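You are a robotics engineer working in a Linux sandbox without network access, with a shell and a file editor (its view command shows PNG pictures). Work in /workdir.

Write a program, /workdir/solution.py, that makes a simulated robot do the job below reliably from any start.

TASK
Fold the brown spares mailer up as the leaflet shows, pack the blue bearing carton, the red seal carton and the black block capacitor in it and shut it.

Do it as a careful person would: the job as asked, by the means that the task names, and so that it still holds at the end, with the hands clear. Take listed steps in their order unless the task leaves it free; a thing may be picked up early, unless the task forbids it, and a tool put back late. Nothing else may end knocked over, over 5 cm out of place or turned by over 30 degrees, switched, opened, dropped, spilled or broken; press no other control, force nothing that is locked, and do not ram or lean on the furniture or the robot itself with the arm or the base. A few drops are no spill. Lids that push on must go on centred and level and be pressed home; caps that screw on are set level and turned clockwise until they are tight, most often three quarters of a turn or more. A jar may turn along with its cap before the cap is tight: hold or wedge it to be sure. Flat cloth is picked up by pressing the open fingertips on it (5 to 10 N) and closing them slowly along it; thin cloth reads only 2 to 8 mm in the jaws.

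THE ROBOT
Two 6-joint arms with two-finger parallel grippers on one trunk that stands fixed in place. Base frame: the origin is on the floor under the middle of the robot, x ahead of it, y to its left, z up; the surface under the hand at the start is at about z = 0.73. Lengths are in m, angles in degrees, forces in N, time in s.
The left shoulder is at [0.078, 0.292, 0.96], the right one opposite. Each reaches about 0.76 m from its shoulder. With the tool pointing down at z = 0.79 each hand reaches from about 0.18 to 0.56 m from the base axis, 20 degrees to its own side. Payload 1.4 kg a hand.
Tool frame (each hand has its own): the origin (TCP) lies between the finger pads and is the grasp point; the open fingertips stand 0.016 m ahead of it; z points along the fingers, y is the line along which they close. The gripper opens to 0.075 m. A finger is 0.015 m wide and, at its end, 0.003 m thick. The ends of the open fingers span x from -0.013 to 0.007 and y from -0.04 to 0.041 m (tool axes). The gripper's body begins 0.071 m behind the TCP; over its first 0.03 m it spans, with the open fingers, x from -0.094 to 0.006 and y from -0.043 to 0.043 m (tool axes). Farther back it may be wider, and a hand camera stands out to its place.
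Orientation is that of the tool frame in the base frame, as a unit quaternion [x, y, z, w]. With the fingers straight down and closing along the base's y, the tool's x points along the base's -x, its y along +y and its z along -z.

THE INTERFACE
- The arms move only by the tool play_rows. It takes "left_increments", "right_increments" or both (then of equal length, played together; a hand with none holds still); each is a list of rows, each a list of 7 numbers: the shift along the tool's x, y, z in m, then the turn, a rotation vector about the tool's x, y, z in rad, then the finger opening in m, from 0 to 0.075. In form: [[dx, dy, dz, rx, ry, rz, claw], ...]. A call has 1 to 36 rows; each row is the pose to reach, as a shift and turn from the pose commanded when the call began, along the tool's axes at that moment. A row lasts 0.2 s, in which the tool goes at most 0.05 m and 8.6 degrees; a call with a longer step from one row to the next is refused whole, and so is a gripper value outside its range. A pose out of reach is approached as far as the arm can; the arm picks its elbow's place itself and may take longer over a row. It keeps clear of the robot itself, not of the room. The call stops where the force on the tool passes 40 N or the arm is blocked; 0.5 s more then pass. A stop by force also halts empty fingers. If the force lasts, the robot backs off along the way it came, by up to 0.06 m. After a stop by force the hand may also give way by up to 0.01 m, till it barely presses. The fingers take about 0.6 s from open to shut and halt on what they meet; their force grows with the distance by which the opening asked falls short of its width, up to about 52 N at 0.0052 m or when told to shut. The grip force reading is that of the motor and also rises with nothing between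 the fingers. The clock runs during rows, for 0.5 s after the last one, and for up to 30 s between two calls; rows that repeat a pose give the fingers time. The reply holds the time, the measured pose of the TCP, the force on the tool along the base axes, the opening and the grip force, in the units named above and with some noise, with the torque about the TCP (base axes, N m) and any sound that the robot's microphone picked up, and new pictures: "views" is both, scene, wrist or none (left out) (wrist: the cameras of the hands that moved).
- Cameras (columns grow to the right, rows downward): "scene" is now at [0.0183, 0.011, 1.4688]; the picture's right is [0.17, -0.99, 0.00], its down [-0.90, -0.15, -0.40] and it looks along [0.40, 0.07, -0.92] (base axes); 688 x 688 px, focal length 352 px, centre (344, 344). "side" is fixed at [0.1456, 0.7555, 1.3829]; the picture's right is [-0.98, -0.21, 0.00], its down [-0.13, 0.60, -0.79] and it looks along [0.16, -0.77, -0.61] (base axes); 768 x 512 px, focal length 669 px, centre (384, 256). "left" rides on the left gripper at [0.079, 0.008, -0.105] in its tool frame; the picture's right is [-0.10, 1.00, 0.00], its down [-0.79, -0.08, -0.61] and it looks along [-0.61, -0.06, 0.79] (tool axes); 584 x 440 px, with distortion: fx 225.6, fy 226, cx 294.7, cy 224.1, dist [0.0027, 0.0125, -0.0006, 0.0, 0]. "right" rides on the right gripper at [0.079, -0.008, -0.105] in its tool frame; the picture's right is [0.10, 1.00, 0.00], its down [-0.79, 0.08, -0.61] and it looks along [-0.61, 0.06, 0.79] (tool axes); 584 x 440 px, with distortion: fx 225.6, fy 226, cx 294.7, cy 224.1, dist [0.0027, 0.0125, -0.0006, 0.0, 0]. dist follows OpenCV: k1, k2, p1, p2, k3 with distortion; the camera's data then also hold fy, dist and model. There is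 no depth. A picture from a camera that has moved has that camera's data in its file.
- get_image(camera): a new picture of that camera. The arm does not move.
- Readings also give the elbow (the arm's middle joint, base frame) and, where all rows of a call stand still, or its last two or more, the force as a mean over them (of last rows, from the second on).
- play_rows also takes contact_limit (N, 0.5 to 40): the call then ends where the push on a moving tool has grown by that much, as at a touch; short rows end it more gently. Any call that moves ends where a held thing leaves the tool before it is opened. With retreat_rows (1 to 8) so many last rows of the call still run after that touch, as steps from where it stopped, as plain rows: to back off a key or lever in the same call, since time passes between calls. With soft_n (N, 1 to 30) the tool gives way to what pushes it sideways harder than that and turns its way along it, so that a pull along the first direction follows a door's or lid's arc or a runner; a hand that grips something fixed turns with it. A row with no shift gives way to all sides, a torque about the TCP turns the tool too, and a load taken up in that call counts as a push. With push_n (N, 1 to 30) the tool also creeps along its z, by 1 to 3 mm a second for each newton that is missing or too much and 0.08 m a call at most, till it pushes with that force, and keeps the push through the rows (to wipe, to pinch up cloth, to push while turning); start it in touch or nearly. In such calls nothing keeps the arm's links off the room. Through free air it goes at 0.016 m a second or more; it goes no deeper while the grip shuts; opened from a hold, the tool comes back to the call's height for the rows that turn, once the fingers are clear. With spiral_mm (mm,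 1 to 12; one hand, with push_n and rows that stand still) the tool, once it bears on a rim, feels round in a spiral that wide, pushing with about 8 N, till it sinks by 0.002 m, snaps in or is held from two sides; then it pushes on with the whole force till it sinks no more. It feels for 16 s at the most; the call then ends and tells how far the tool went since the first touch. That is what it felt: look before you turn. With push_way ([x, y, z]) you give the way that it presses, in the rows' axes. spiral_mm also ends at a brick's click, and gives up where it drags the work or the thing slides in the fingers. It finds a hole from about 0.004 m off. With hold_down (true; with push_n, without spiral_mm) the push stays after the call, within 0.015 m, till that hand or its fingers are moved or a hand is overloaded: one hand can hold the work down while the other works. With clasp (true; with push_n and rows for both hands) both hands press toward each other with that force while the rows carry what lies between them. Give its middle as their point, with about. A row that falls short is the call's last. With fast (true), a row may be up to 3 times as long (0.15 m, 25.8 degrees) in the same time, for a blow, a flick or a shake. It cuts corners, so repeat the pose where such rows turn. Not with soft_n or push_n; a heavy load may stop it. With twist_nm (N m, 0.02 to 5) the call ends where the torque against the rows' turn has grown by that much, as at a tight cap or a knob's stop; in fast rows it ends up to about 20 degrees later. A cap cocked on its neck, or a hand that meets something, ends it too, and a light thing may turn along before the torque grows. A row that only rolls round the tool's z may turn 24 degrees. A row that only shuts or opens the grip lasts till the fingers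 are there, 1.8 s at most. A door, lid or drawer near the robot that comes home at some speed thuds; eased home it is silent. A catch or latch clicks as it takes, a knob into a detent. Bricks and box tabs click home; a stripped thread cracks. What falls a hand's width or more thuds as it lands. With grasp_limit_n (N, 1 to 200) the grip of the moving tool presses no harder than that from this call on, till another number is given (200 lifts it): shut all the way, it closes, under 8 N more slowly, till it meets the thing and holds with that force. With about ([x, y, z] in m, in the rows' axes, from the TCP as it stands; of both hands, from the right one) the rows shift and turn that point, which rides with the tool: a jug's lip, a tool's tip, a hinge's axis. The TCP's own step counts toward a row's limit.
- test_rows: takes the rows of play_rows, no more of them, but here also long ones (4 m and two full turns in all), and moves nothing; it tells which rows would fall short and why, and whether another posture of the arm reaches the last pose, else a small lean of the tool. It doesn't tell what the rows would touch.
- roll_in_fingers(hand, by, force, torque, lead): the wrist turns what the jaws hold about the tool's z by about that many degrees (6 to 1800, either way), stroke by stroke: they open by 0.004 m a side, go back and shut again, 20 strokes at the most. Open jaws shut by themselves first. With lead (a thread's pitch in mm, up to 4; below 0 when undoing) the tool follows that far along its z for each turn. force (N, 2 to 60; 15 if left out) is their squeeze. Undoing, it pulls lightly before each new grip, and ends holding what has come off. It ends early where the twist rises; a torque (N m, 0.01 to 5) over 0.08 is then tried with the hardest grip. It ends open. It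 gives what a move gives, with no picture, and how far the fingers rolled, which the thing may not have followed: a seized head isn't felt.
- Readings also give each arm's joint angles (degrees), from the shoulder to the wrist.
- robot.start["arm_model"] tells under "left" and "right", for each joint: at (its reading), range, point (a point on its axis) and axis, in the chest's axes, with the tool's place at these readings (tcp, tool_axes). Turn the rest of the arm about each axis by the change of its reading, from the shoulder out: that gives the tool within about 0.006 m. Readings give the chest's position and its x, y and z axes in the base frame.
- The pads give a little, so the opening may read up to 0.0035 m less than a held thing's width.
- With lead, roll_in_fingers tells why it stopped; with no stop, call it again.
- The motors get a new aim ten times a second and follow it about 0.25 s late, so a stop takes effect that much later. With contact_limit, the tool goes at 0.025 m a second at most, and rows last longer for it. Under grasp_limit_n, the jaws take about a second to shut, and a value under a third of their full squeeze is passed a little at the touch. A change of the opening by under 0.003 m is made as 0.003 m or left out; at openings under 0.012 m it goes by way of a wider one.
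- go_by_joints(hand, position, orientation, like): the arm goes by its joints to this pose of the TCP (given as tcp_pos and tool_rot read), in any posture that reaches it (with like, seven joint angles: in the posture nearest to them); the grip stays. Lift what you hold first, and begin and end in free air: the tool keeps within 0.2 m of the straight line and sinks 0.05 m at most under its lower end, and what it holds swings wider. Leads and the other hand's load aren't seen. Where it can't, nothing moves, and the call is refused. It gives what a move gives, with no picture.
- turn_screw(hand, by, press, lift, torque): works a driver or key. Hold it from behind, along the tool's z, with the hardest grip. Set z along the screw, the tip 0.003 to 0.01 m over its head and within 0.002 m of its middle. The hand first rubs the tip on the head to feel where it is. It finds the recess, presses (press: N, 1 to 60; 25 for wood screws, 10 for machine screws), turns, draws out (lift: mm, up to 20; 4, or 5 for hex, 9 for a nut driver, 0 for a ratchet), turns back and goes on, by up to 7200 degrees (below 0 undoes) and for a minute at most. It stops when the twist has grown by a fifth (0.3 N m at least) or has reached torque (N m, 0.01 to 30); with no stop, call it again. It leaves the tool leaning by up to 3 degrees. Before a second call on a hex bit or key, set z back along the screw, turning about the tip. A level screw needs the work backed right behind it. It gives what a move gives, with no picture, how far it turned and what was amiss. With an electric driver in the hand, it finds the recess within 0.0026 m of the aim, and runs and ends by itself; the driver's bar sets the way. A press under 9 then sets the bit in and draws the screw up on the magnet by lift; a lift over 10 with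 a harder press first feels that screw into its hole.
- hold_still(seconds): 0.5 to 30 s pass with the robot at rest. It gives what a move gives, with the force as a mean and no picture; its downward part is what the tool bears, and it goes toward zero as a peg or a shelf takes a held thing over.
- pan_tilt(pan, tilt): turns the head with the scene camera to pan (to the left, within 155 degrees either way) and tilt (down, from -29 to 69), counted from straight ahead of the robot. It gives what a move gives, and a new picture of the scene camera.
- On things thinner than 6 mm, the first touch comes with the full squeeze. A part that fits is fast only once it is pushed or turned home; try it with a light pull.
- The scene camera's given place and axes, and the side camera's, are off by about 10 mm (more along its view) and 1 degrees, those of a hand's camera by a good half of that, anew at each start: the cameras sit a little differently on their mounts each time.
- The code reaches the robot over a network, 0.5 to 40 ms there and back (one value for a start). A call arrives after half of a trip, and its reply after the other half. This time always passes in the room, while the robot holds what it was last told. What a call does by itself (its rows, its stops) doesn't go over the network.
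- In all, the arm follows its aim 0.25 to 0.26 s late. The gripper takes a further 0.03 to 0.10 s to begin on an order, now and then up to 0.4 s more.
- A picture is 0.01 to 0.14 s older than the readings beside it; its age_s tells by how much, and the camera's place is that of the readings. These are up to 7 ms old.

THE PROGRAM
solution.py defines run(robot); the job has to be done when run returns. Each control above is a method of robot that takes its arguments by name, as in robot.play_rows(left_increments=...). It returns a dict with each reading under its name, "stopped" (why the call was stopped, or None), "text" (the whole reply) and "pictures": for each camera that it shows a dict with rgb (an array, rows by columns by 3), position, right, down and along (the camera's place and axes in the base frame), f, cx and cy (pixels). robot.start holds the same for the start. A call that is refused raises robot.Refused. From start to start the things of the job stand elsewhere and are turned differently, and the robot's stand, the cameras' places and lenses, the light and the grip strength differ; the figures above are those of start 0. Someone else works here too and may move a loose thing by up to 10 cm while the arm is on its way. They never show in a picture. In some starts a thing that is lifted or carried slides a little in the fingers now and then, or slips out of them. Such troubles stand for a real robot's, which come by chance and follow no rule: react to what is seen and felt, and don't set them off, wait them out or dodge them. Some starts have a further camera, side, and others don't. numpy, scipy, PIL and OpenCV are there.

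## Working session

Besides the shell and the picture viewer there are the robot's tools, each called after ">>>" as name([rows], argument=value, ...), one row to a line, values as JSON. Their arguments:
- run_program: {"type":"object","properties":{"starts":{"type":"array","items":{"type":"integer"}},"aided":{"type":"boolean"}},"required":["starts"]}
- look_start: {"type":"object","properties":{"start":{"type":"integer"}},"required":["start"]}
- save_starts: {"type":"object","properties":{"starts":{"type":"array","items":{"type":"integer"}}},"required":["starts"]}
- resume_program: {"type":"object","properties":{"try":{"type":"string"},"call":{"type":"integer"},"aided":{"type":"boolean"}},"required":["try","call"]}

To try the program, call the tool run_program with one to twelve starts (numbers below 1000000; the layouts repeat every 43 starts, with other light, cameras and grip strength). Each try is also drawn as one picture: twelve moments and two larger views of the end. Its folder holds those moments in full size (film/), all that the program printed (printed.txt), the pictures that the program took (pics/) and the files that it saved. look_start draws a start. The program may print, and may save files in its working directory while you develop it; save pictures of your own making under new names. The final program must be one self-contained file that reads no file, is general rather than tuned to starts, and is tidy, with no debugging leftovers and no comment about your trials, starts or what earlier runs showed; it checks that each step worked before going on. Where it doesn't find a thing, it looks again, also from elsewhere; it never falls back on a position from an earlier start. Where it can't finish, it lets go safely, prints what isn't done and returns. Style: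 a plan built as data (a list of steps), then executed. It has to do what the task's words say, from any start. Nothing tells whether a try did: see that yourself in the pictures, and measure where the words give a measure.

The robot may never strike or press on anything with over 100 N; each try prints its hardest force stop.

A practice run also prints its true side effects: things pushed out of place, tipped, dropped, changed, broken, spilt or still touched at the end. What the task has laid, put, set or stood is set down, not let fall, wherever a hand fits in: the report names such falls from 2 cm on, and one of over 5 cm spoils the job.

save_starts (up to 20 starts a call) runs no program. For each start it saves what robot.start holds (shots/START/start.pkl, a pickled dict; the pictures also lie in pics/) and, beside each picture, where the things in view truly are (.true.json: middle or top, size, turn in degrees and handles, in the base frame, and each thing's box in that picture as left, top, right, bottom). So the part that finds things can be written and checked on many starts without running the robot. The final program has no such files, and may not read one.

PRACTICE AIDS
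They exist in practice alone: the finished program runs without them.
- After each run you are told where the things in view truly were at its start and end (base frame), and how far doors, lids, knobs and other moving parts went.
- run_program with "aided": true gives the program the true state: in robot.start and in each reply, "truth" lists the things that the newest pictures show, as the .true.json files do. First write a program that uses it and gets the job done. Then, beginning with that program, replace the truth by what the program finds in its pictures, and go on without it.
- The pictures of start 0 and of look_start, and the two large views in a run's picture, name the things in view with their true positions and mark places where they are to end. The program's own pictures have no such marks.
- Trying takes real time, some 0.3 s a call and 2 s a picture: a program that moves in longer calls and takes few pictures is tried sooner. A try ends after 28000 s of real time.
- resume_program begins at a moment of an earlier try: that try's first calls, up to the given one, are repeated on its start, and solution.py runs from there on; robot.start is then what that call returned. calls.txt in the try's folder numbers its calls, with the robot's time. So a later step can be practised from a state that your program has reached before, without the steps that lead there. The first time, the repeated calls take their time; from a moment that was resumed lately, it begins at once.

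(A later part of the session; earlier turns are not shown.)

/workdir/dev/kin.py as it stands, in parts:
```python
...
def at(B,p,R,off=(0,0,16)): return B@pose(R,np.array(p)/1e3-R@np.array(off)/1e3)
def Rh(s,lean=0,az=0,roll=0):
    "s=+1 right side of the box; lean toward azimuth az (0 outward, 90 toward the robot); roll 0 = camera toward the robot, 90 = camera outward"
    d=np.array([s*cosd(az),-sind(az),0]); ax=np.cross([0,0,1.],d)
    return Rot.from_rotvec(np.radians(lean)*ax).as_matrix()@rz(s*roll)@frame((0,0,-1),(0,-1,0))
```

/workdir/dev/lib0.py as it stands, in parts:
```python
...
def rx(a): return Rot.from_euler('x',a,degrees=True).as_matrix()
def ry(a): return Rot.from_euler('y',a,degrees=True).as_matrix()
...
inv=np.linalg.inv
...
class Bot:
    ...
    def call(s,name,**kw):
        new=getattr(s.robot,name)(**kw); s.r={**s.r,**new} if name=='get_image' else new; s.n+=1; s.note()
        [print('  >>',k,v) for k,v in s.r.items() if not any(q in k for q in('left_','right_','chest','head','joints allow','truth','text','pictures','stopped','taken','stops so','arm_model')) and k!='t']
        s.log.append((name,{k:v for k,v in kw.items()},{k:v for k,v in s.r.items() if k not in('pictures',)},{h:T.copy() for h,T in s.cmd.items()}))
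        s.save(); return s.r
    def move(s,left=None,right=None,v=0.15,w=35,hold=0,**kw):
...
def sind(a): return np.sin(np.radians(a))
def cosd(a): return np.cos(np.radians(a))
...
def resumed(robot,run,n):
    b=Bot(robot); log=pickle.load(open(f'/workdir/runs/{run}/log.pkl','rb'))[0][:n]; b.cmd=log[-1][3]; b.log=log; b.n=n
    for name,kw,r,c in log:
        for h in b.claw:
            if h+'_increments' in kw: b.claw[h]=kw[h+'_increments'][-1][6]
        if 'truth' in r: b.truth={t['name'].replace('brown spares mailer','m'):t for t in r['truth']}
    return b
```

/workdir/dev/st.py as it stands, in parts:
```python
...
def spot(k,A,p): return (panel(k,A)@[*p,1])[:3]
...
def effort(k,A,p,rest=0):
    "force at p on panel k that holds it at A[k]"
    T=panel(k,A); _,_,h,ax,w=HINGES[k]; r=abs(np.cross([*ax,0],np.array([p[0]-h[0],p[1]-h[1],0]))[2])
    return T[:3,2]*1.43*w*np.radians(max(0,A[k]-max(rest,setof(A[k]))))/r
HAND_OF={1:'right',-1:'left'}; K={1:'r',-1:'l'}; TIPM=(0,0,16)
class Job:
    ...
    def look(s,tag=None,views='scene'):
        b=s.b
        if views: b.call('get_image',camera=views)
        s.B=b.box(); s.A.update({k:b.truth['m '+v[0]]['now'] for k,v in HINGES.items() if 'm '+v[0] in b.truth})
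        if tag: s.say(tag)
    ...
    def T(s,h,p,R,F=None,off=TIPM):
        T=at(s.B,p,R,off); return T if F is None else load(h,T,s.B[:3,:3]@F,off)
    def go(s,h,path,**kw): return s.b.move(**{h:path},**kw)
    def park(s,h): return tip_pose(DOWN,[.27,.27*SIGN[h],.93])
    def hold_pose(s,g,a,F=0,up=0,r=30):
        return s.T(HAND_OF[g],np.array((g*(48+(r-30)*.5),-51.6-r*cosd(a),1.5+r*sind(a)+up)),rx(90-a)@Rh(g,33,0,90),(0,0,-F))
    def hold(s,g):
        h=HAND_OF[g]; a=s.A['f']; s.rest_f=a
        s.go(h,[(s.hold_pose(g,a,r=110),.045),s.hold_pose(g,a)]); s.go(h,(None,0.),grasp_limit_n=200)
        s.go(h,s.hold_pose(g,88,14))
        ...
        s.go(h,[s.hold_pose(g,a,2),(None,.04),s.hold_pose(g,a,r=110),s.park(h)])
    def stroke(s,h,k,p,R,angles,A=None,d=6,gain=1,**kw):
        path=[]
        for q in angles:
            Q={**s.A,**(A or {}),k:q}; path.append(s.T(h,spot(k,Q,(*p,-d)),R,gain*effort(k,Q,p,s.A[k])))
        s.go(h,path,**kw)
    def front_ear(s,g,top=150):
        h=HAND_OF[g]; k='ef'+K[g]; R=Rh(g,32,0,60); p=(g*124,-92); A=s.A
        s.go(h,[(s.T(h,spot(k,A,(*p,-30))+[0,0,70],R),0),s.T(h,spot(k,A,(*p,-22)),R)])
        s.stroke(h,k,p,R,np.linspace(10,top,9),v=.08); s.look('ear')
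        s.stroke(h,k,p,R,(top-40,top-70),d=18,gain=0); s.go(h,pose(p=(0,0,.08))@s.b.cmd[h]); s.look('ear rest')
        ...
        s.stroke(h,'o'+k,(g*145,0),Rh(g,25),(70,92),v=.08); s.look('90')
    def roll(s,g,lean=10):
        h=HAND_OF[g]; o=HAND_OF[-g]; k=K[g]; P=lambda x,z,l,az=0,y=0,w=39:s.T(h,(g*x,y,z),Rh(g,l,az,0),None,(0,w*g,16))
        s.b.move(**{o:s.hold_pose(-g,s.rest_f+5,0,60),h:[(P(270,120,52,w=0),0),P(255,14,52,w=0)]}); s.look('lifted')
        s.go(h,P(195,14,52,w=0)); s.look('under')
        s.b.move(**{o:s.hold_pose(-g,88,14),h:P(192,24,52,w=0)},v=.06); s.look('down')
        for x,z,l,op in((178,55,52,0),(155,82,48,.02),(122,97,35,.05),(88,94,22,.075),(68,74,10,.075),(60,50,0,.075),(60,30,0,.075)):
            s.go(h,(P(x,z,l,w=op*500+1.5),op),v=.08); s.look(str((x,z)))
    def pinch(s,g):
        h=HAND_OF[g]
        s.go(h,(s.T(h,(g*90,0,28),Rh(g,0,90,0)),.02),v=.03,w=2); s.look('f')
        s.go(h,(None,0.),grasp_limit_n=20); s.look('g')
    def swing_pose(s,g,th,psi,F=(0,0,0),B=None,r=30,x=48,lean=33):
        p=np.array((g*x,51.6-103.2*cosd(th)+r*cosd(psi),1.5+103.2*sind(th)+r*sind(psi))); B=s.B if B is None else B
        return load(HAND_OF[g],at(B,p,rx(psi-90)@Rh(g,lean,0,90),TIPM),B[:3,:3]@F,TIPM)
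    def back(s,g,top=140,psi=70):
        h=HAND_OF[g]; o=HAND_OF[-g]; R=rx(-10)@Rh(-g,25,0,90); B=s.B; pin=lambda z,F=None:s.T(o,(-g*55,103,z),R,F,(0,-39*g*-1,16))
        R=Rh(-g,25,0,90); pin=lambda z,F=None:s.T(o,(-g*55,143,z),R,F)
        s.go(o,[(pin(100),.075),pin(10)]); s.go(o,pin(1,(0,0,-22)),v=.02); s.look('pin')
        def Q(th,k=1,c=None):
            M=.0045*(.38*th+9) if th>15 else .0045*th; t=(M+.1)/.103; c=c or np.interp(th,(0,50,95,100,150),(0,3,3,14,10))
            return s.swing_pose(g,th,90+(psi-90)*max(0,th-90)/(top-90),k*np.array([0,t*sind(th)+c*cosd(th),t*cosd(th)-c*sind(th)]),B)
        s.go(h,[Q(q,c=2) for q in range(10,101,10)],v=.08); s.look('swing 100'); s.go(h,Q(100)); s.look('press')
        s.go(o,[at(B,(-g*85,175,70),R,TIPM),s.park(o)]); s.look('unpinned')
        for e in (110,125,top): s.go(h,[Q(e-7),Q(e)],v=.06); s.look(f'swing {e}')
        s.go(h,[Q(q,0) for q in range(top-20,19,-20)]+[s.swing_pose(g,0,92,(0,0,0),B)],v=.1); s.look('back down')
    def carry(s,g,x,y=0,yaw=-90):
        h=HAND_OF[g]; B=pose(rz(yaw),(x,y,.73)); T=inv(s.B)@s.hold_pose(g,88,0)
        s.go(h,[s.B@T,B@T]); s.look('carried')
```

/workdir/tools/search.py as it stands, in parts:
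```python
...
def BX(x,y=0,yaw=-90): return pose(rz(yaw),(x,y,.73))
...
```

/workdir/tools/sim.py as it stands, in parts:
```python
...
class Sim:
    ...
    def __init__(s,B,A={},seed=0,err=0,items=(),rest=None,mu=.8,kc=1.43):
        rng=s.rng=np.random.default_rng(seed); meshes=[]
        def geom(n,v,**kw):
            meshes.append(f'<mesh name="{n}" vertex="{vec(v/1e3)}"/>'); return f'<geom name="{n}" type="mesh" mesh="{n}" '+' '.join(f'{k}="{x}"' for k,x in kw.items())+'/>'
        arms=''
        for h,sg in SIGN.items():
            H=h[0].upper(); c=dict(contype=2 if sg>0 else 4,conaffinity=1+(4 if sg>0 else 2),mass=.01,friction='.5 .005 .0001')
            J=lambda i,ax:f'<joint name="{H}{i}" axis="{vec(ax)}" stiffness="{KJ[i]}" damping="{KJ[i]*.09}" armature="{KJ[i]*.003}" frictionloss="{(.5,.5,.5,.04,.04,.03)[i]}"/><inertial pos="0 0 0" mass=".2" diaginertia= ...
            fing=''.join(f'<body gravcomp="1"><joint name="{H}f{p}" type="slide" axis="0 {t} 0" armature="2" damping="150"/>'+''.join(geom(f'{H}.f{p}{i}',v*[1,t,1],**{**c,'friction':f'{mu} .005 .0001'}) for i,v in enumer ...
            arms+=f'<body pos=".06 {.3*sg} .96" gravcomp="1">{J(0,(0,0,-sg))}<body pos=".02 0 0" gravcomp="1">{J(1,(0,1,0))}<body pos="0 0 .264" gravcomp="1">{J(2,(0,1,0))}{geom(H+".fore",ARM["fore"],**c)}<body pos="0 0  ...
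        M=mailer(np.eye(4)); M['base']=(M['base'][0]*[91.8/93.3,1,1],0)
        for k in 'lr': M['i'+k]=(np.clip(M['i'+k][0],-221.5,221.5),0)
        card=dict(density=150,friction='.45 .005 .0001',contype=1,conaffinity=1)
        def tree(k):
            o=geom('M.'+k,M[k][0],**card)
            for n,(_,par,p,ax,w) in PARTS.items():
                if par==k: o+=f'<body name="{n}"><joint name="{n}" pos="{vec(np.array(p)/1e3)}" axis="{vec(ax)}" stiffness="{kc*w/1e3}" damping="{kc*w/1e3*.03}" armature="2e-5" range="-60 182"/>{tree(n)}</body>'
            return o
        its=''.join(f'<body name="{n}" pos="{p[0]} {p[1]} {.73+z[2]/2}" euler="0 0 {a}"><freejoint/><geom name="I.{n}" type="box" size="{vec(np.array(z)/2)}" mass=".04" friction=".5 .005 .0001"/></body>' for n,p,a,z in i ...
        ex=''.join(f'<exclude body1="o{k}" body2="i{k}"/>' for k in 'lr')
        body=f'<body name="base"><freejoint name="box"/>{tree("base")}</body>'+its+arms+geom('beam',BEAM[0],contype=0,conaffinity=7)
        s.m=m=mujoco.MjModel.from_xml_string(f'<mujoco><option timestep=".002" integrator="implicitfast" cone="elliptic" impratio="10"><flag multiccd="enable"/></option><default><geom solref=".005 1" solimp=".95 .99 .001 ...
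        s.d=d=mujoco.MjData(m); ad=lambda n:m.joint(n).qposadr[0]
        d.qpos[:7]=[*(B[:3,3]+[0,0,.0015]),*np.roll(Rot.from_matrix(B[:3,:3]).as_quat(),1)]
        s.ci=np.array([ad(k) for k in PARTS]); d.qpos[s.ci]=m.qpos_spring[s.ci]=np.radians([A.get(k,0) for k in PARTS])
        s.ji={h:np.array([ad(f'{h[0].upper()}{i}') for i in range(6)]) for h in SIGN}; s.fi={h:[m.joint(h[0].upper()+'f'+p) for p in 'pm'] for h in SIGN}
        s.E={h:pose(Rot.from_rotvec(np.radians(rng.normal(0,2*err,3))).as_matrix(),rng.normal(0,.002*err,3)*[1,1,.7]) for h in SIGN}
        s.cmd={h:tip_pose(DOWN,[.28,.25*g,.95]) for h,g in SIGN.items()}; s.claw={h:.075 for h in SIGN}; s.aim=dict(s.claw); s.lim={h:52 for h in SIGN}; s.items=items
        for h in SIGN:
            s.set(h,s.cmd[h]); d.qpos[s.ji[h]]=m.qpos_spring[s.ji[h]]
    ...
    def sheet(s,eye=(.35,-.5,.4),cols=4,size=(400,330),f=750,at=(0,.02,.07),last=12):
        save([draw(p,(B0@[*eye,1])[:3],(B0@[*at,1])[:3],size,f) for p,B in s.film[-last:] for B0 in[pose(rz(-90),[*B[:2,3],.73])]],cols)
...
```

```bash
cd /workdir; python - <<'E'
s=open('dev/st.py').read()
s=s.replace("s.go(o,[at(B,(-g*85,175,70),R,TIPM),s.park(o)])","s.go(o,[at(B,(-g*75,165,40),R,TIPM),at(B,(-g*190,170,120),R,TIPM),s.park(o)])")
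s=s.replace("for e in (110,125,top): s.go(h,[Q(e-7),Q(e)],v=.06); s.look(f'swing {e}')","for e in (115,135,top): s.go(h,[Q(e-10),Q(e)],v=.06); s.look(f'swing {e}')")
s=s.replace("s.go(h,[s.B@T,B@T]); s.look('carried')","s.go(h,[s.B@T,B@T]); s.B=B; s.go(h,s.hold_pose(g,88,F)); s.look('carried')").replace("def carry(s,g,x,y=0,yaw=-90):","def carry(s,g,x,y=0,yaw=-90,F=0):").replace("T=inv(s.B)@s.hold_pose(g,88,0)","s.B=s.Bs if hasattr(s,'Bs') else s.B; T=inv(s.B)@s.hold_pose(g,88,0)")
s=s.replace("s.look('back down')","s.look('back down'); s.Bs=B")
s+='''    def back_ear(s,g,top=150,ori=(52,25,0),ori2=(45,45,0)):
        h=HAND_OF[g]; k='eb'+K[g]; p=(g*124,88); A=dict(s.A); R=Rh(g,*ori)
        s.go(h,[(s.T(h,spot(k,A,(*p,-25))+[g*70,0,50],R),0),s.T(h,spot(k,A,(*p,-22)),R)]); s.look('behind')
        def Q(q,d=6,gain=1):
            W={**A,k:q,'b':A['b']+gain*np.interp(q,(0,20,60,90,150),(0,4,6,2,-6))}; u=np.clip((q-30)/90,0,1)
            return s.T(h,spot(k,W,(*p,-d)),Rh(g,*(np.array(ori)*(1-u)+u*np.array(ori2))),gain*effort(k,W,p))
        for a,e in((10,70),(90,top)): s.go(h,[Q(q) for q in range(a,e+1,20)],v=.08); s.look('ear')
        s.go(h,[Q(top-35,14,0),Q(top-70,18,0),s.T(h,(g*190,-20,90),Rh(g,*ori2))]); s.look('ear rest')
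'''
open('dev/st.py','w').write(s)
E
cat > /tmp/t3.py <<'E'
exec(open('/workdir/tools/sim.py').read()); Bot.save=lambda s:None
exec(open('/workdir/dev/st.py').read())
S=Sim(BX(.385),dict(f=77,b=78)); J=Job(Bot(S))
J.hold(-1); J.look('held'); J.back_ear(1); J.front_ear(1); J.roll(1); J.pinch(1); S.sheet(eye=(.5,-.3,.4),at=(0.05,0,.07),last=20,cols=5)
E
time python /tmp/t3.py
```

```text
5 held f=88 b=77 | 0.384 0.001 0.731 -90 0 | l[-48 -53  31][ 1  1 12] r[ 251 -104  220][-1  0  1] L.fm0|f:61 L.fm1|f:52 L.fp0|f:55 L.fp1|f:62
7 behind f=90 b=77 | 0.378 0.003 0.731 -89 0 | l[-49 -52  29][ 0  1 14] r[127  85  32][1 0 0] L.fm0|f:41 L.fm1|f:32 L.fp0|f:38 L.fp1|f:32
9 ear f=90 b=82 ebr=66 | 0.374 0.005 0.731 -89 0 | l[-49 -51  28][-1 -2 12] r[109  32  42][ 1 -1  0] L.fm0|f:43 L.fm1|f:29 L.fp0|f:38 L.fp1|f:31 R.fp0|ebr:2
11 ear f=90 b=66 ebr=135 | 0.377 0.008 0.731 -88 0 | l[-49 -51  27][ 0  0 11] r[72 44 44][ 3 -1  1] L.fm0|f:40 L.fm1|f:40 L.fp0|f:39 L.fp1|f:37 R.fp0|ebr:4
13 ear rest f=90 b=77 ebr=76 | 0.377 0.007 0.731 -89 0 | l[-49 -52  27][-1 -1  8] r[189 -16  90][0 0 1] L.fm0|f:38 L.fm1|f:39 L.fp0|f:38 L.fp1|f:38 R.fp0|ebr:3
16 ear f=90 b=77 efr=143 ebr=76 | 0.376 0.009 0.731 -90 0 | l[-49 -52  25][-1 -3  8] r[ 69 -31  41][2 2 0] L.fm0|f:34 L.fm1|f:37 L.fp0|f:35 L.fp1|f:35 R.fm0|efr:2 R.fp0|efr:3
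19 ear rest f=90 b=77 efr=82 ebr=76 | 0.375 0.009 0.731 -90 0 | l[-49 -52  25][ 1 -2  5] r[114 -20 122][ 1 -1  0] L.fm0|f:32 L.fm1|f:33 L.fp0|f:33 L.fp1|f:32 R.fp0|efr:2
21 lifted f=68 b=76 efr=82 ebr=76 | 0.371 0.007 0.786 -90 15 | l[-51 -53  90][-1 -1  0] r[254   4  14][0 0 0] L.fm0|f:43 L.fm1|f:68 L.fp0|f:44 L.fp1|f:42
23 under f=69 b=76 efr=82 ebr=76 | 0.37 0.01 0.784 -90 14 | l[-50 -53  89][-1 -2 -1] r[199   1  13][ 1  0 -1] L.fm0|f:43 L.fm1|f:49 L.fp0|f:38 L.fp1|f:42 R.fp1|ir:2
25 down f=90 b=77 efr=82 ebr=76 or=11 tr=7 ir=6 | 0.361 0.021 0.731 -89 0 | l[-50 -52  25][ 0 -1  8] r[204   6  23][ 0  0 -1] L.fm0|f:36 L.fm1|f:39 L.fp0|f:39 L.fp1|f:35 R.fp0|ir:1 R.fp1|ir:2
27 (178, 55) f=90 b=77 efr=82 ebr=76 or=25 tr=12 ir=11 | 0.361 0.021 0.731 -89 0 | l[-50 -52  24][1 0 5] r[180   1  53][2 1 0] L.fm0|f:27 L.fm1|f:30 L.fp0|f:29 L.fp1|f:27 R.fp0|ir:1
29 (155, 82) f=90 b=77 efr=86 ebr=76 or=46 tr=11 ir=9 | 0.361 0.021 0.731 -89 0 | l[-50 -52  24][-1 -1  5] r[164   1  72][ 2  0 -1] L.fm0|f:29 L.fm1|f:30 L.fp0|f:29 L.fp1|f:29 R.fp0|ir:1
31 (122, 97) f=90 b=76 efr=88 ebr=80 or=62 tr=19 ir=14 | 0.361 0.021 0.731 -89 0 | l[-50 -51  24][ 0 -1  4] r[145   1  81][2 0 1] L.fm0|f:28 L.fm1|f:29 L.fp0|f:28 L.fp1|f:28 R.fp0|ir:1
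33 (88, 94) f=90 b=75 efr=88 ebr=84 or=74 tr=32 ir=24 | 0.361 0.022 0.731 -89 0 | l[-49 -51  24][-1  0  4] r[126   1  80][1 1 1] L.fm0|f:29 L.fm1|f:31 L.fp0|f:29 L.fp1|f:29 R.fp0|ir:1
35 (68, 74) f=91 b=77 lid=-8 efr=88 ebr=83 or=68 tr=54 ir=45 | 0.363 0.028 0.731 -86 0 | l[-51 -51  23][-3 -1  8] r[117   5  70][6 3 8] L.fm0|f:37 L.fm1|f:40 L.fp0|f:37 L.fp1|f:38 R.fp0|ir:3 R.fp3|lid:5 R.fp3|tuck:14
37 (60, 50) f=91 b=83 lid=-29 efr=89 ebr=87 or=78 tr=60 ir=63 | 0.361 0.031 0.731 -87 0 | l[-50 -51  23][-3 -2  9] r[98 11 52][2 1 3] L.fm0|f:37 L.fm1|f:41 L.fp0|f:38 L.fp1|f:38 R.fp0|ir:19 R.fp3|lid:6 R.fp3|tuck:18
39 (60, 30) f=90 b=76 lid=-25 efr=89 ebr=88 or=86 tr=71 ir=68 | 0.361 0.029 0.731 -88 0 | l[-50 -52  23][-4 -1  8] r[93  5 32][-1 -1  2] L.fm0|f:36 L.fm1|f:39 L.fp0|f:37 L.fp1|f:38 R.fm3|wr:1 R.fp0|ir:4 R.fp3|lid:2
41 f f=90 b=72 lid=-19 efr=90 ebr=89 or=89 tr=78 ir=87 | 0.36 0.026 0.731 -89 0 | l[-50 -51  22][-1 -1  3] r[85  6 29][1 0 1] L.fm0|f:30 L.fm1|f:33 L.fp0|f:31 L.fp1|f:31 R.fm0|or:3 R.fm1|or:3 R.fm3|wr:1 R.fp0|ir:3 R.fp3|lid:1
43 g f=90 b=72 lid=-19 efr=90 ebr=90 or=90 tr=77 ir=104 | 0.36 0.027 0.731 -89 0 | l[-49 -52  22][-2  2  4] r[90  6 29][2 0 2] L.fm0|f:34 L.fm1|f:38 L.fp0|f:35 L.fp1|f:35 R.fm0|or:11 R.fm1|or:18 R.fp0|ir:11 R.fp1|ir:14 R.fp3|lid:2
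real	0m10.133s
user	0m10.219s
sys	0m0.088s
```

```bash
cd /workdir; python - <<'E'
s=open('dev/st.py').read()
i=s.index("    def roll(");j=s.index("    def swing_pose(")
s=s[:i]+'''    def roll(s,g,beta=25,y=-8):
        h=HAND_OF[g]; o=HAND_OF[-g]; k=K[g]; P=lambda x,z,l,w=0,b=0:s.T(h,(g*x,y,z),rx(b)@Rh(g,l),None,(0,w*g,16))
        s.b.move(**{o:s.hold_pose(-g,s.rest_f+3,0,60),h:[(P(280,120,52),0),P(260,14,52)]}); s.look('lifted')
        s.go(h,P(197,14,52)); s.look('under')
        s.b.move(**{o:s.hold_pose(-g,88,14),h:P(192,24,52)},v=.06); s.look('down')
        for x,z,l,op,b in((178,55,52,0,0),(155,82,48,.02,.3),(122,97,35,.05,.7),(88,94,22,.075,1),(68,74,10,.075,1),(58,50,0,.075,1),(54,28,0,.075,1),(52,14,0,.075,1)):
            s.go(h,(P(x,z,l,op*500+1.5,b*beta),op),v=.08); s.look(str((x,z)))
        s.go(h,(None,0.),grasp_limit_n=200); print(s.b.r[h+'_opening']); s.look('pinched')
        s.go(h,[(None,.04),P(90,90,0,0,beta),s.park(h)]); s.look('away')
'''+s[j:]
open('dev/st.py','w').write(s)
E
cat > /tmp/t3.py <<'E'
exec(open('/workdir/tools/sim.py').read()); Bot.save=lambda s:None
exec(open('/workdir/dev/st.py').read())
S=Sim(BX(.385),dict(f=77,b=78,efr=76,ebr=76)); J=Job(Bot(S))
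J.hold(-1); J.look('held'); J.roll(1); S.sheet(eye=(.5,-.3,.4),at=(0.05,0,.07),last=20,cols=5)
E
time python /tmp/t3.py
```

```text
5 held f=88 b=77 efr=76 ebr=76 | 0.384 0.0 0.731 -90 0 | l[-49 -53  31][ 1  0 10] r[ 250 -104  220][-1  0  1] L.fm0|f:58 L.fm1|f:50 L.fp0|f:62 L.fp1|f:55
7 lifted f=69 b=76 efr=76 ebr=76 | 0.382 0.014 0.771 -89 14 | l[-36 -56  90][-1  0  0] r[275 -11  14][1 0 0] L.fm0|f:69 L.fm1|f:57 L.fp0|f:57 L.fp1|f:51
9 under f=73 b=76 efr=76 ebr=76 or=4 tr=3 ir=3 | 0.385 0.02 0.772 -88 15 | l[-31 -57  90][0 1 0] r[203 -15  14][ 0 -1  1] L.fm0|f:60 L.fm1|f:44 L.fp0|f:59 L.fp1|f:63 R.fm0|ir:4 R.fp0|ir:8
11 down f=88 b=77 efr=76 ebr=76 | 0.384 0.023 0.731 -88 0 | l[-46 -53  30][ 0  1 11] r[196  -7  23][ 0  0 -1] L.fm0|f:47 L.fm1|f:44 L.fp0|f:49 L.fp1|f:46
13 (178, 55) f=89 b=77 efr=76 ebr=76 | 0.381 0.024 0.731 -88 0 | l[-46 -53  30][ 0 -1 10] r[181  -4  53][0 0 1] L.fm0|f:41 L.fm1|f:27 L.fp0|f:35 L.fp1|f:29
15 (155, 82) f=90 b=77 efr=76 ebr=76 | 0.379 0.025 0.731 -87 0 | l[-47 -51  29][ 1  2 15] r[164  -8  74][ 0 -1  0] L.fm0|f:41 L.fm1|f:31 L.fp0|f:38 L.fp1|f:30
17 (122, 97) f=90 b=77 efr=76 ebr=76 | 0.377 0.026 0.731 -87 0 | l[-46 -51  29][ 1  0 11] r[145  -2  82][0 0 1] L.fm0|f:39 L.fm1|f:30 L.fp0|f:37 L.fp1|f:29
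19 (88, 94) f=90 b=77 efr=76 ebr=76 | 0.377 0.026 0.731 -87 0 | l[-47 -51  28][ 0 -5 11] r[124  -2  80][ 1 -1  0] L.fm0|f:39 L.fm1|f:29 L.fp0|f:37 L.fp1|f:29
21 (68, 74) f=90 b=77 efr=76 ebr=76 | 0.377 0.027 0.731 -88 0 | l[-46 -52  28][ 1 -2  9] r[107  -3  68][0 0 0] L.fm0|f:36 L.fm1|f:32 L.fp0|f:33 L.fp1|f:31
23 (58, 50) f=90 b=77 efr=76 ebr=76 | 0.377 0.027 0.731 -88 0 | l[-46 -52  28][ 1 -1  7] r[97 -8 50][ 0  0 -1] L.fm0|f:27 L.fm1|f:29 L.fp0|f:27 L.fp1|f:28
25 (54, 28) f=90 b=77 efr=76 ebr=76 | 0.377 0.027 0.731 -88 0 | l[-46 -52  27][ 2 -1  8] r[93 -8 28][ 0  0 -1] L.fm0|f:25 L.fm1|f:27 L.fp0|f:26 L.fp1|f:26
27 (52, 14) f=90 b=77 efr=76 ebr=76 | 0.377 0.027 0.731 -88 0 | l[-46 -52  27][2 0 6] r[91 -8 14][1 1 0] L.fm0|f:25 L.fm1|f:27 L.fp0|f:27 L.fp1|f:25
0.0022
29 pinched f=90 b=77 efr=90 ebr=76 | 0.377 0.027 0.731 -88 0 | l[-46 -52  27][ 3 -1  6] r[90 -7 14][-2  0  0] L.fm0|f:27 L.fm1|f:32 L.fp0|f:30 L.fp1|f:27 R.fm0|efr:37 R.fm1|efr:32 R.fp0|efr:32 R.fp1|efr:37
31 away f=90 b=77 efr=76 ebr=76 | 0.377 0.028 0.731 -88 0 | l[-47 -52  26][ 1 -1  5] r[ 294 -117  200][1 0 0] L.fm0|f:31 L.fm1|f:30 L.fp0|f:29 L.fp1|f:29 R.fm0|efr:2 R.fm1|efr:1 R.fp0|efr:1 R.fp1|efr:2
real	0m7.459s
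user	0m7.541s
sys	0m0.096s
```

```bash
cd /workdir; python - <<'E'
s=open('tools/sim.py').read()
s=s.replace("""**{**c,'friction':f'{mu} .005 .0001'}""","""**{**c,'friction':f'{mu} .004 .0001','condim':4}""").replace('impratio="10">','impratio="10" noslip_iterations="2">')
open('tools/sim.py','w').write(s)
s=open('dev/st.py').read()
i=s.index("    def hold_pose(");j=s.index("    def stroke(")
s=s[:i]+'''    def hold_pose(s,g,a=89,F=0,up=0,r=32,tilt=0):
        p=np.array((g*(52+(r-32)*.6),-51.6-r*cosd(a),1.5+r*sind(a))); c=np.array((g*93,0,0)); Q=ry(g*tilt)
        return s.T(HAND_OF[g],c+Q@(p-c)+[0,0,up],Q@rx(90-a)@Rh(g,36,0,90),(0,0,-F))
    def hold(s,g,F=14):
        h=HAND_OF[g]; a=max(s.A['f'],75)
        s.go(h,[(s.hold_pose(g,a,r=110),.04),s.hold_pose(g,a)]); s.go(h,(None,0.),grasp_limit_n=200)
        s.go(h,s.hold_pose(g,89,F))
    def unhold(s,g):
        h=HAND_OF[g]; s.go(h,[s.hold_pose(g),(None,.04),s.hold_pose(g,r=110),s.park(h)])
    def swap(s,g):
        s.hold(g,0); s.look('both'); s.unhold(-g); s.go(HAND_OF[g],s.hold_pose(g,F=14)); s.look('swapped')
'''+s[j:]
s=s.replace("o:s.hold_pose(-g,s.rest_f+3,0,60)","o:s.hold_pose(-g,85,0,10,tilt=12)").replace("s.hold_pose(-g,88,14),h:P(192","s.hold_pose(-g,89,14),h:P(192")
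s=s.replace("B=None,r=30,x=48,lean=33","B=None,r=32,x=52,lean=36")
s=s.replace("s.b.move(**{o:s.hold_pose(-g,85,0,10,tilt=12),h:[(P(280,120,52),0),P(260,14,52)]}); s.look('lifted')","B=s.B; s.b.move(**{o:s.hold_pose(-g,85,0,10,tilt=12),h:[(P(280,120,52),0),P(260,14,52)]}); s.look('lifted'); s.B=B")
s=s.replace("s.look('under')\n        s.b.move(**{o:s.hold_pose(-g,89","s.look('under'); s.B=B\n        s.b.move(**{o:s.hold_pose(-g,89")
open('dev/st.py','w').write(s)
E
cat > /tmp/t3.py <<'E'
exec(open('/workdir/tools/sim.py').read()); Bot.save=lambda s:None
exec(open('/workdir/dev/st.py').read())
S=Sim(BX(.385),dict(f=60,b=78,efr=76,ebr=76,efl=76,ebl=76)); J=Job(Bot(S))
J.hold(1); J.look('held'); J.swap(-1); J.roll(1); S.sheet(eye=(.5,-.3,.4),at=(0.05,0,.07),last=20,cols=5)
E
time python /tmp/t3.py
```

```text
5 held f=88 b=77 efl=76 ebl=76 efr=76 ebr=76 | 0.389 0.001 0.731 -89 0 | l[-251 -105  220][0 1 0] r[ 52 -53  34][ 2 -2 17] R.fm0|f:58 R.fm1|f:52 R.fp0|f:54 R.fp1|f:75
STOP force []
9 both f=89 b=77 efl=76 ebl=76 efr=76 ebr=76 | 0.385 -0.016 0.731 -90 0 | l[-45 -53  68][-3 -1  9] r[ 54 -52  32][21 -3 38] L.fm0|f:65 L.fm1|f:37 L.fp0|f:55 L.fp1|f:33 R.fm0|f:46 R.fm1|f:33 R.fp0|f:43 R.fp1|f:34
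12 swapped f=60 b=76 efl=76 ebl=76 efr=76 ebr=76 | 0.416 -0.023 0.732 -108 1 | l[ -52 -118   14][ 0 -1  0] r[279 -63 200][0 1 1] L.fm0|f:29 L.fp0|f:10 L.m5|wl:1 R.fm0|f:31 R.fm1|f:38 R.fp0|f:32 R.fp1|f:28
14 lifted f=60 b=78 efl=76 ebl=76 efr=76 ebr=76 | 0.456 -0.036 0.783 -108 78 | l[ -66 -100   45][ 0  0 -1] r[261 -50  14][ 0 -1  1] 
16 under f=60 b=78 efl=76 ebl=76 efr=76 ebr=76 | 0.456 -0.036 0.783 -108 78 | l[ -66 -100   45][ 0 -1  0] r[197 -50  14][0 0 0] 
18 down f=60 b=78 efl=76 ebl=76 efr=76 ebr=76 | 0.455 -0.025 0.783 -112 78 | l[ -56 -106   15][-1  0  0] r[205 -31  24][ 0 -1  0] R.fp1|ir:1
20 (178, 55) f=60 b=78 efl=76 ebl=76 efr=76 ebr=76 | 0.473 0.007 0.783 -113 78 | l[ -18 -111   15][-1  0  0] r[216 -10  53][-1  0  1] R.fp0|ir:1
22 (155, 82) f=60 b=78 efl=76 ebl=76 efr=76 ebr=76 or=3 | 0.504 0.063 0.784 -116 78 | l[  52 -115   15][ 0  0 -1] r[228  -3  73][1 0 0] 
24 (122, 97) f=60 b=78 efl=76 ebl=76 efr=76 ebr=76 | 0.528 0.108 0.783 -121 78 | l[ 113 -108   15][ 0  0 -1] r[194  12  83][ 0 -1  0] 
26 (88, 94) f=61 b=73 efl=76 ebl=76 efr=78 ebr=76 | 0.524 0.113 0.781 -122 71 | l[ 111 -103   13][-5 -2 -2] r[134   6  79][4 2 3] L.plate|R.cam:5 R.fp0|efr:1 R.fp0|or:1
28 (68, 74) f=65 b=74 efl=76 ebl=76 efr=78 ebr=76 | 0.522 0.123 0.778 -123 65 | l[ 105 -115    5][-20 -10 -12] r[152   9  69][21 10 13] L.m5|R.m5:30 L.plate|R.cam:19 R.fp0|efr:1 R.fp0|or:1 R.fp1|efr:1
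STOP force []
30 (58, 50) f=60 b=73 efl=76 ebl=76 efr=76 ebr=76 | 0.527 0.125 0.781 -125 71 | l[ 127 -113    7][-10  -4 -11] r[166  16  79][10  6 11] L.fp0|table:6 L.m5|R.m5:67 L.plate|R.cam:21 R.fp1|efr:1 R.fp1|or:1 R.fp2|f:1
STOP force []
32 (54, 28) f=60 b=76 efl=76 ebl=76 efr=76 ebr=76 | 0.531 0.129 0.782 -127 76 | l[ 141 -111    8][ -8  -4 -12] r[171  20  84][ 9  4 13] L.fp0|table:24 L.m5|R.m5:47 L.plate|R.cam:24 R.fp2|f:1 R.fp3|f:1
STOP force []
34 (52, 14) f=60 b=77 efl=76 ebl=76 efr=76 ebr=76 | 0.533 0.133 0.782 -128 77 | l[ 147 -108    7][ -6  -5 -13] r[177  22  86][ 5  7 11] L.bump|R.cam:25 L.fp0|table:23 L.m5|R.m5:49 R.fp2|f:1
0
36 pinched f=60 b=78 efl=76 ebl=76 efr=76 ebr=76 | 0.533 0.133 0.783 -128 78 | l[ 147 -108    7][ -6  -5 -12] r[177  22  86][ 6  4 13] L.bump|R.cam:2 L.m5|R.m5:11
  >> right hand out of reach row 4 (array([ 44.7498,  78.1512,  13.76  ,  86.2717, 113.9142,  78.3567]), np.float64(0.5248655388331523))
STOP None [('right hand out of reach', 'row 4 (array([ 44.7498,  78.1512,  13.76  ,  86.2717, 113.9142,  78.3567]), np.float64(0.5248655388331523))')]
  >> right hand out of reach row 4 (array([ 44.7498,  78.1512,  13.76  ,  86.2717, 113.9142,  78.3567]), np.float64(0.5248655388331523))
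38 away f=60 b=78 efl=76 ebl=76 efr=76 ebr=76 | 0.533 0.133 0.783 -128 78 | l[ 138 -114    6][-18 -18 -12] r[179  24  95][17 18 13] L.bump|R.cam:18 L.m5|R.m5:32 L.m5|R.plate:13
real	0m12.829s
user	0m12.857s
sys	0m0.124s
```

```bash
cd /workdir; cat > /tmp/t3.py <<'E'
exec(open('/workdir/tools/sim.py').read()); Bot.save=lambda s:None
exec(open('/workdir/dev/st.py').read())
S=Sim(BX(.385),dict(f=60,b=78,efr=76,ebr=76,efl=76,ebl=76)); J=Job(Bot(S)); s=J
J.hold(1); J.look('held'); g=-1;h='left';a=88
s.go(h,[(s.hold_pose(g,a,r=110),.04),s.hold_pose(g,a)]); J.look('a'); s.go(h,(None,0.),grasp_limit_n=200); J.look('b')
s.go(h,s.hold_pose(g,89,0)); J.look('c')
S.sheet(eye=(-.5,-.1,.3),at=(0.0,0,.07),last=20,cols=4)
E
time python /tmp/t3.py
```

```text
5 held f=88 b=77 efl=76 ebl=76 efr=76 ebr=76 | 0.389 0.001 0.731 -89 0 | l[-251 -105  220][0 1 0] r[ 52 -53  34][ 2 -2 17] R.fm0|f:58 R.fm1|f:52 R.fp0|f:54 R.fp1|f:75
7 a f=88 b=77 efl=76 ebl=76 efr=76 ebr=76 | 0.387 -0.001 0.731 -89 0 | l[-54 -51  33][ 0 -1  0] r[ 52 -53  34][ 5  3 14] R.fm0|f:46 R.fm1|f:33 R.fp0|f:40 R.fp1|f:34
9 b f=89 b=77 efl=76 ebl=76 efr=76 ebr=76 | 0.385 -0.011 0.731 -89 0 | l[-50 -52  57][-28 -11  65] r[ 52 -52  33][18  0 31] L.fm0|f:64 L.fm1|f:31 L.fp0|f:51 L.fp1|f:36 R.fm0|f:41 R.fm1|f:33 R.fp0|f:43 R.fp1|f:30
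STOP force []
11 c f=88 b=77 efl=76 ebl=76 efr=76 ebr=76 | 0.386 -0.016 0.731 -89 0 | l[-45 -53  68][-5 -2 13] r[ 53 -53  32][24 -2 39] L.fm0|f:58 L.fp0|f:49 R.fm0|f:42 R.fm1|f:35 R.fp0|f:49 R.fp1|f:31
real	0m5.229s
user	0m5.311s
sys	0m0.091s
```

```bash
cd /workdir; sed -i 's/ noslip_iterations="2"//; s/impratio="10"/impratio="50"/' tools/sim.py
cat > /tmp/t3.py <<'E'
exec(open('/workdir/tools/sim.py').read()); Bot.save=lambda s:None
exec(open('/workdir/dev/st.py').read())
S=Sim(BX(.385),dict(f=60,b=78,efr=76,ebr=76,efl=76,ebl=76)); J=Job(Bot(S))
J.hold(1); J.look('held'); J.swap(-1); J.roll(1); S.sheet(eye=(.5,-.3,.4),at=(0.05,0,.07),last=20,cols=5)
E
time python /tmp/t3.py | sed 's/[LR]\.f[mp][01]|f:[0-9]* *//g; s/efl=76 ebl=76//'
```

```text
5 held f=88 b=77  efr=76 ebr=76 | 0.386 0.001 0.731 -89 0 | l[-251 -102  220][0 1 0] r[ 52 -53  33][-2  1  9] 
9 both f=88 b=77  efr=76 ebr=76 | 0.387 -0.003 0.731 -90 0 | l[-55 -53  34][0 1 0] r[ 53 -52  31][-1 -1 10] 
12 swapped f=90 b=77  efr=76 ebr=76 | 0.384 -0.0 0.731 -90 0 | l[-56 -52  28][0 1 4] r[ 270 -114  200][1 1 1] 
14 lifted f=75 b=76  ol=13 efr=76 ebr=76 | 0.383 -0.004 0.759 -90 16 | l[-64 -52  51][1 0 0] r[257  -7  14][ 0 -1  1] L.fp1|efl:5 
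16 under f=75 b=76 efl=75 ebl=76 ol=11 efr=76 ebr=76 | 0.384 -0.001 0.756 -90 14 | l[-61 -53  52][-1 -2  0] r[196  -8  13][0 0 0] L.fp1|efl:9 
18 down f=90 b=77  efr=76 ebr=76 or=12 tr=9 ir=8 | 0.38 0.004 0.731 -90 0 | l[-56 -52  28][0 1 4] r[197  -4  23][ 1 -1 -1] L.fp1|efl:6 R.fp0|ir:3 R.fp1|ir:2
20 (178, 55) f=89 b=77  efr=77 ebr=76 or=19 tr=20 ir=14 | 0.382 0.005 0.731 -90 0 | l[-56 -52  27][-1  1  4] r[182 -10  52][0 0 0] R.fp0|ir:1
22 (155, 82) f=89 b=77  efr=83 ebr=76 or=34 tr=27 ir=21 | 0.383 0.005 0.731 -90 0 | l[-57 -52  27][0 2 4] r[164  -8  73][1 0 1] R.fp0|ir:2
24 (122, 97) f=89 b=77  efr=86 ebr=77 or=53 tr=31 ir=23 | 0.382 0.006 0.731 -89 0 | l[-57 -52  27][1 0 4] r[146  -5  82][ 1 -2  0] R.fp0|ir:1
26 (88, 94) f=90 b=75  efr=88 ebr=82 or=66 tr=41 ir=33 | 0.381 0.007 0.731 -89 0 | l[-57 -52  27][-1  2  7] r[126  -1  80][0 0 1] R.fp0|ir:1
28 (68, 74) f=90 b=75  efr=88 ebr=84 or=75 tr=56 ir=44 | 0.38 0.007 0.731 -89 0 | l[-57 -51  27][0 0 6] r[107  -3  69][1 0 2] R.fp0|ir:2
30 (58, 50) f=90 b=76  efr=89 ebr=88 or=84 tr=66 ir=58 | 0.38 0.007 0.731 -89 0 | l[-57 -52  26][1 0 6] r[95 -5 52][1 1 2] R.fp0|ir:2
32 (54, 28) f=90 b=76  efr=89 ebr=88 or=87 tr=71 ir=68 | 0.379 0.007 0.731 -89 0 | l[-57 -51  26][0 0 6] r[90 -4 30][ 0 -1  3] R.fp0|ir:2
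34 (52, 14) f=90 b=76  efr=89 ebr=88 or=85 tr=67 ir=68 | 0.378 0.006 0.731 -89 0 | l[-58 -51  26][ 2 -1  5] r[84 -4 16][-1  2  0] R.fp0|ir:4
0.0086
36 pinched f=90 b=76  efr=90 ebr=89 or=90 tr=77 ir=104 | 0.376 0.003 0.732 -90 1 | l[-58 -52  27][ 1 -2  6] r[90 -2 14][1 0 0] R.fm0|or:9 R.fm1|or:24 R.fm2|or:22 R.fp0|ir:12 R.fp1|ir:22 R.fp2|ir:23
38 away f=90 b=77  efr=86 ebr=76 or=46 tr=40 ir=56 | 0.378 0.007 0.731 -89 0 | l[-58 -51  26][0 0 5] r[ 275 -113  200][-1  0  0] R.fm0|or:9 R.fm0|tr:2 R.fm1|or:24 R.fm2|or:20 R.fp0|ir:9 R.fp1|ir:21 R.fp2|ir:23
real	0m17.934s
user	0m18.015s
sys	0m0.104s
```

```bash
cd /workdir; sed -i 's/g\*(52+(r-32)\*.6)/g*(49+(r-32)*.6)/; s/r=32,x=52,lean=36/r=32,x=49,lean=36/' dev/st.py
python - <<'E'
s=open('/workdir/dev/st.py').read()
s=s.replace("s.B=s.Bs if hasattr(s,'Bs') else s.B;","s.B=s.__dict__.pop('Bs',s.B);")
s=s.replace("s.go(h,[s.hold_pose(g),(None,.04),s.hold_pose(g,r=110),s.park(h)])","s.go(h,s.hold_pose(g)); s.go(h,(None,.04)); s.go(h,[s.hold_pose(g,r=110),s.park(h)])")
s=s.replace("s.go(h,[(None,.04),P(90,90,0,0,beta),s.park(h)])","s.go(h,(None,.04)); s.go(h,[P(90,90,0,0,beta),s.park(h)])")
open('/workdir/dev/st.py','w').write(s)
E
cat > dev/e19.py <<'E'
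def run(robot):
    b=resumed(robot,'031_start29',94); J=Job(b)
    J.go('left',J.hold_pose(-1,88)); J.carry(-1,.31); J.back(-1,152,72); J.carry(-1,.385,F=14)
    J.back_ear(1); J.front_ear(1); J.go('right',J.park('right'))
    J.swap(1); J.back_ear(-1); J.front_ear(-1)
E
cat dev/lib0.py dev/kin.py dev/st.py dev/e19.py > solution.py
```

```text
(no output)
```

>>> resume_program(try="031_start29", call=94, aided=true)

```text
start 29: the program ran to its end; ended at 335 s after 63 calls; force stops 0; side effects: pk mailer front is still touched; picture: runs/034_start29/film.png
truly, at the start (base frame, m): brown spares mailer middle [0.42, -0.002, 0.731], turned -89.0 degrees; blue bearing carton middle [0.528, 0.243, 0.738], turned 72.0 degrees; brown spares mailer inside top [0.424, -0.002, 0.733], turned -89.0 degrees; red seal carton middle [0.53, 0.33, 0.74], turned -118.0 degrees; black block capacitor middle [0.648, -0.285, 0.739], turned 131.0 degrees; brown spares mailer right front ear middle [0.341, -0.116, 0.731], turned to -0.0 degrees (shut 90.0, open 0.0); brown spares mailer right wall top middle [0.424, -0.161, 0.731], turned to -0.0 degrees (shut 90.0, open 0.0); brown spares mailer right outer wall middle [0.423, -0.127, 0.731], turned to -0.0 degrees (shut 90.0, open 0.0); brown spares mailer right inner wall middle [0.425, -0.195, 0.731], turned to -0.0 degrees (shut 90.0, open 0.0); brown spares mailer right back ear middle [0.504, -0.112, 0.731], turned to 0.0 degrees (shut 90.0, open 0.0); brown spares mailer front wall middle [0.337, -0.004, 0.731], turned to 0.0 degrees (shut 90.0, open 0.0); brown spares mailer back wall middle [0.503, 0.001, 0.731], turned to -0.0 degrees (shut 90.0, open 0.0); brown spares mailer right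 lid wing middle [0.587, -0.102, 0.731], turned to 0.0 degrees (shut 90.0, open 0.0); large former block middle [0.42, 0.49, 0.736], turned -8.0 degrees; brown spares mailer left front ear middle [0.335, 0.109, 0.731], turned to -0.0 degrees (shut 90.0, open 0.0); brown spares mailer lid middle [0.584, 0.003, 0.731], turned to -0.0 degrees (shut 90.0, open 0.0)
truly, at the end (base frame, m): brown spares mailer middle [0.388, 0.001, 0.731], turned -93.0 degrees; blue bearing carton middle [0.528, 0.243, 0.738], turned 72.0 degrees; brown spares mailer inside top [0.392, 0.001, 0.733], turned -93.0 degrees; red seal carton middle [0.53, 0.33, 0.74], turned -118.0 degrees; black block capacitor middle [0.648, -0.285, 0.739], turned 131.0 degrees; brown spares mailer right front ear middle [0.353, -0.094, 0.762], turned to 73.3 degrees (shut 90.0, open 0.0); brown spares mailer front wall middle [0.336, 0.003, 0.763], turned to 88.9 degrees (shut 90.0, open 0.0); brown spares mailer right outer wall middle [0.382, -0.124, 0.732], turned to 0.5 degrees (shut 90.0, open 0.0); brown spares mailer left front ear middle [0.362, 0.096, 0.762], turned to 79.5 degrees (shut 90.0, open 0.0); brown spares mailer right back ear middle [0.437, -0.1, 0.768], turned to 69.1 degrees (shut 90.0, open 0.0); brown spares mailer right wall top middle [0.38, -0.159, 0.732], turned to 1.0 degrees (shut 90.0, open 0.0); brown spares mailer left back ear middle [0.445, 0.095, 0.768], turned to 71.7 degrees (shut 90.0, open 0.0); brown spares mailer left outer wall middle [0.393, 0.126, 0.732], turned to 0.3 degrees (shut 90.0, open 0.0); brown spares mailer left wall top middle [0.395, 0.16, 0.732], turned to 0.0 degrees (shut 90.0, open 0.0); brown spares mailer back wall middle [0.459, -0.002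, 0.756], turned to 51.4 degrees (shut 90.0, open 0.0); brown spares mailer right inner wall middle [0.379, -0.193, 0.733], turned to -0.0 degrees (shut 90.0, open 0.0)
truly, parts that move: brown spares mailer right front ear turns from 90 (shut) to 0 (open) degrees: -0 at the start, -5.1 to 145.5 on the way, 73.3 at the end; brown spares mailer right wall top turns from 90 (shut) to 0 (open) degrees: -0 at the start, -0 to 1.1 on the way, 1 at the end; brown spares mailer right outer wall turns from 90 (shut) to 0 (open) degrees: -0 at the start, -0 to 0.7 on the way, 0.5 at the end; brown spares mailer right inner wall turns from 90 (shut) to 0 (open) degrees: -0 at the start, -0 to -0 on the way, -0 at the end; brown spares mailer right back ear turns from 90 (shut) to 0 (open) degrees: 0 at the start, 0 to 139 on the way, 69.1 at the end; brown spares mailer front wall turns from 90 (shut) to 0 (open) degrees: 0 at the start, -38.1 to 88.9 on the way, 88.9 at the end; brown spares mailer back wall turns from 90 (shut) to 0 (open) degrees: -0 at the start, -0.2 to 140 on the way, 51.4 at the end; brown spares mailer right lid wing turns from 90 (shut) to 0 (open) degrees: 0 at the start, 0 to 0.3 on the way, 0.3 at the end
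2][-2 -1 14] r[63 81  1][ 0 -3 28] 
108 unpinned f=-8 b=99 efl=-8 efr=-5 | 0.372 -0.002 0.782 -93.0 99 | l[-49   9 132][-1 -1 12] r[271 -89 199][0 1 0] 
110 swing 115 f=-26 b=119 efl=-8 efr=-5 | 0.39 -0.003 0.777 -93.0 119 | l[-49  25 121][1 3 9] r[ 271 -107  199][ 1  1 -1] 
112 swing 135 f=-33 b=137 efl=-8 efr=-5 | 0.387 -0.002 0.767 -93.0 137 | l[-49  43 102][-1  0  8] r[ 272 -104  199][1 0 0] 
114 swing 152 f=-38 b=140 efl=-8 ol=-4 efr=-5 lid=9 | 0.394 -0.002 0.768 -93.0 149 | l[-47  52  92][-3  5 21] r[ 272 -111  199][0 1 0] 
116 back down f=83 b=62 efl=-8 efr=-5 | 0.317 -0.008 0.734 -94.0 2 | l[-47 -55  36][0 1 2] r[263 -30 199][-1  0  0] 
119 carried f=86 b=62 efl=-8 efr=-5 | 0.384 -0.001 0.732 -92.0 0 | l[-49 -56  31][1 0 3] r[ 271 -106  199][ 0 -1 -1] 
121 behind f=86 b=62 efl=-8 efr=-5 | 0.384 -0.001 0.732 -91.0 0 | l[-50 -55  31][1 0 3] r[126  85  24][0 0 1] 
123 ear f=86 b=72 efl=-8 efr=-5 ebr=60 | 0.384 -0.001 0.732 -91.0 0 | l[-50 -55  31][1 1 4] r[108  38  46][ 1  1 -1] 
125 ear f=86 b=48 efl=-8 efr=-5 ebr=139 | 0.383 0.0 0.732 -91.0 0 | l[-49 -54  31][0 0 4] r[67 58 44][ 1 -1  1] 
127 ear rest f=86 b=52 efl=-8 efr=-5 ebr=69 | 0.383 0.0 0.732 -91.0 0 | l[-49 -54  31][-1  0  4] r[189 -21  91][1 0 0] 
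130 ear f=86 b=52 efl=-8 efr=145 ebr=69 | 0.383 0.0 0.732 -91.0 0 | l[-50 -54  30][-1 -1  4] r[ 64 -38  44][1 2 0] 
133 ear rest f=86 b=52 efl=-8 efr=73 ebr=69 | 0.383 0.0 0.732 -91.0 0 | l[-50 -54  30][ 1 -1  5] r[114 -24 124][ 0  0 -1] 
138 both f=87 b=52 efl=-8 efr=73 ebr=69 | 0.384 0.002 0.732 -91.0 0 | l[-48 -55  30][1 3 4] r[ 52 -53  33][ 1 -3  0] 
143 swapped f=88 b=53 efl=-8 efr=73 ebr=69 | 0.386 0.002 0.732 -92.0 0 | l[-264 -124  200][ 0  0 -1] r[ 54 -54  30][ 0 -1 17] 
145 behind f=88 b=53 efl=-8 efr=73 ebr=69 | 0.386 0.002 0.731 -92.0 0 | l[-124   92   17][-2  0  1] r[ 54 -54  30][ 0 -1 13] 
147 ear f=88 b=53 efl=-8 ebl=62 efr=73 ebr=69 | 0.386 0.002 0.731 -92.0 0 | l[-107   44   45][-1  1  0] r[ 54 -54  30][ 0  0 14] 
149 ear f=88 b=48 efl=-8 ebl=143 efr=73 ebr=69 | 0.386 0.001 0.731 -92.0 0 | l[-65  63  42][-2 -2  1] r[ 53 -54  30][ 1 -1 14] 
151 ear rest f=88 b=51 efl=-8 ebl=143 efr=73 ebr=69 | 0.386 0.001 0.732 -92.0 0 | l[-191  -19   89][ 1  1 -1] r[ 53 -54  30][ 2 -1 17] 
154 ear f=89 b=51 efl=158 ebl=72 efr=73 ebr=69 | 0.388 0.001 0.731 -93.0 0 | l[-63 -39  42][-1  2  0] r[ 53 -55  30][ 1 -1 14] 
157 ear rest f=89 b=51 efl=80 ebl=72 efr=73 ebr=69 | 0.388 0.001 0.731 -93.0 0 | l[-115  -21  120][ 1  0 -1] r[ 53 -55  30][ 1  0 16]
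```

```bash
cd /workdir; cat > dev/e20.py <<'E'
def run(robot):
    b=resumed(robot,'034_start29',157); J=Job(b); h='left'; R=Rh(-1,57,0,0)
    W=lambda a,d=9,x=-72,F=0:J.T(h,spot('b',{'b':a},(x,51.6+36,-d)),R,np.array([0,-F*sind(a),F*cosd(a)]))
    J.go(h,[J.T(h,(-230,40,90),R),J.T(h,(-200,100,30),R),J.T(h,(-72,100,24),R)]); J.look('behind')
    for a,wait in((70,0),(85,0),(100,0),(100,10),(120,0)):
        J.go(h,[W(q,F=2) for q in np.linspace(55,a,4)],v=.06,hold=1)
        if wait: b.call('hold_still',seconds=wait)
        J.look(f'push {a}'); J.go(h,[W(a-25,14),J.T(h,(-72,100,24),R)],v=.06); J.look('  rest')
    b.call('hold_still',seconds=20); J.look('later')
E
cat dev/lib0.py dev/kin.py dev/st.py dev/e20.py > solution.py
```

```text
(no output)
```

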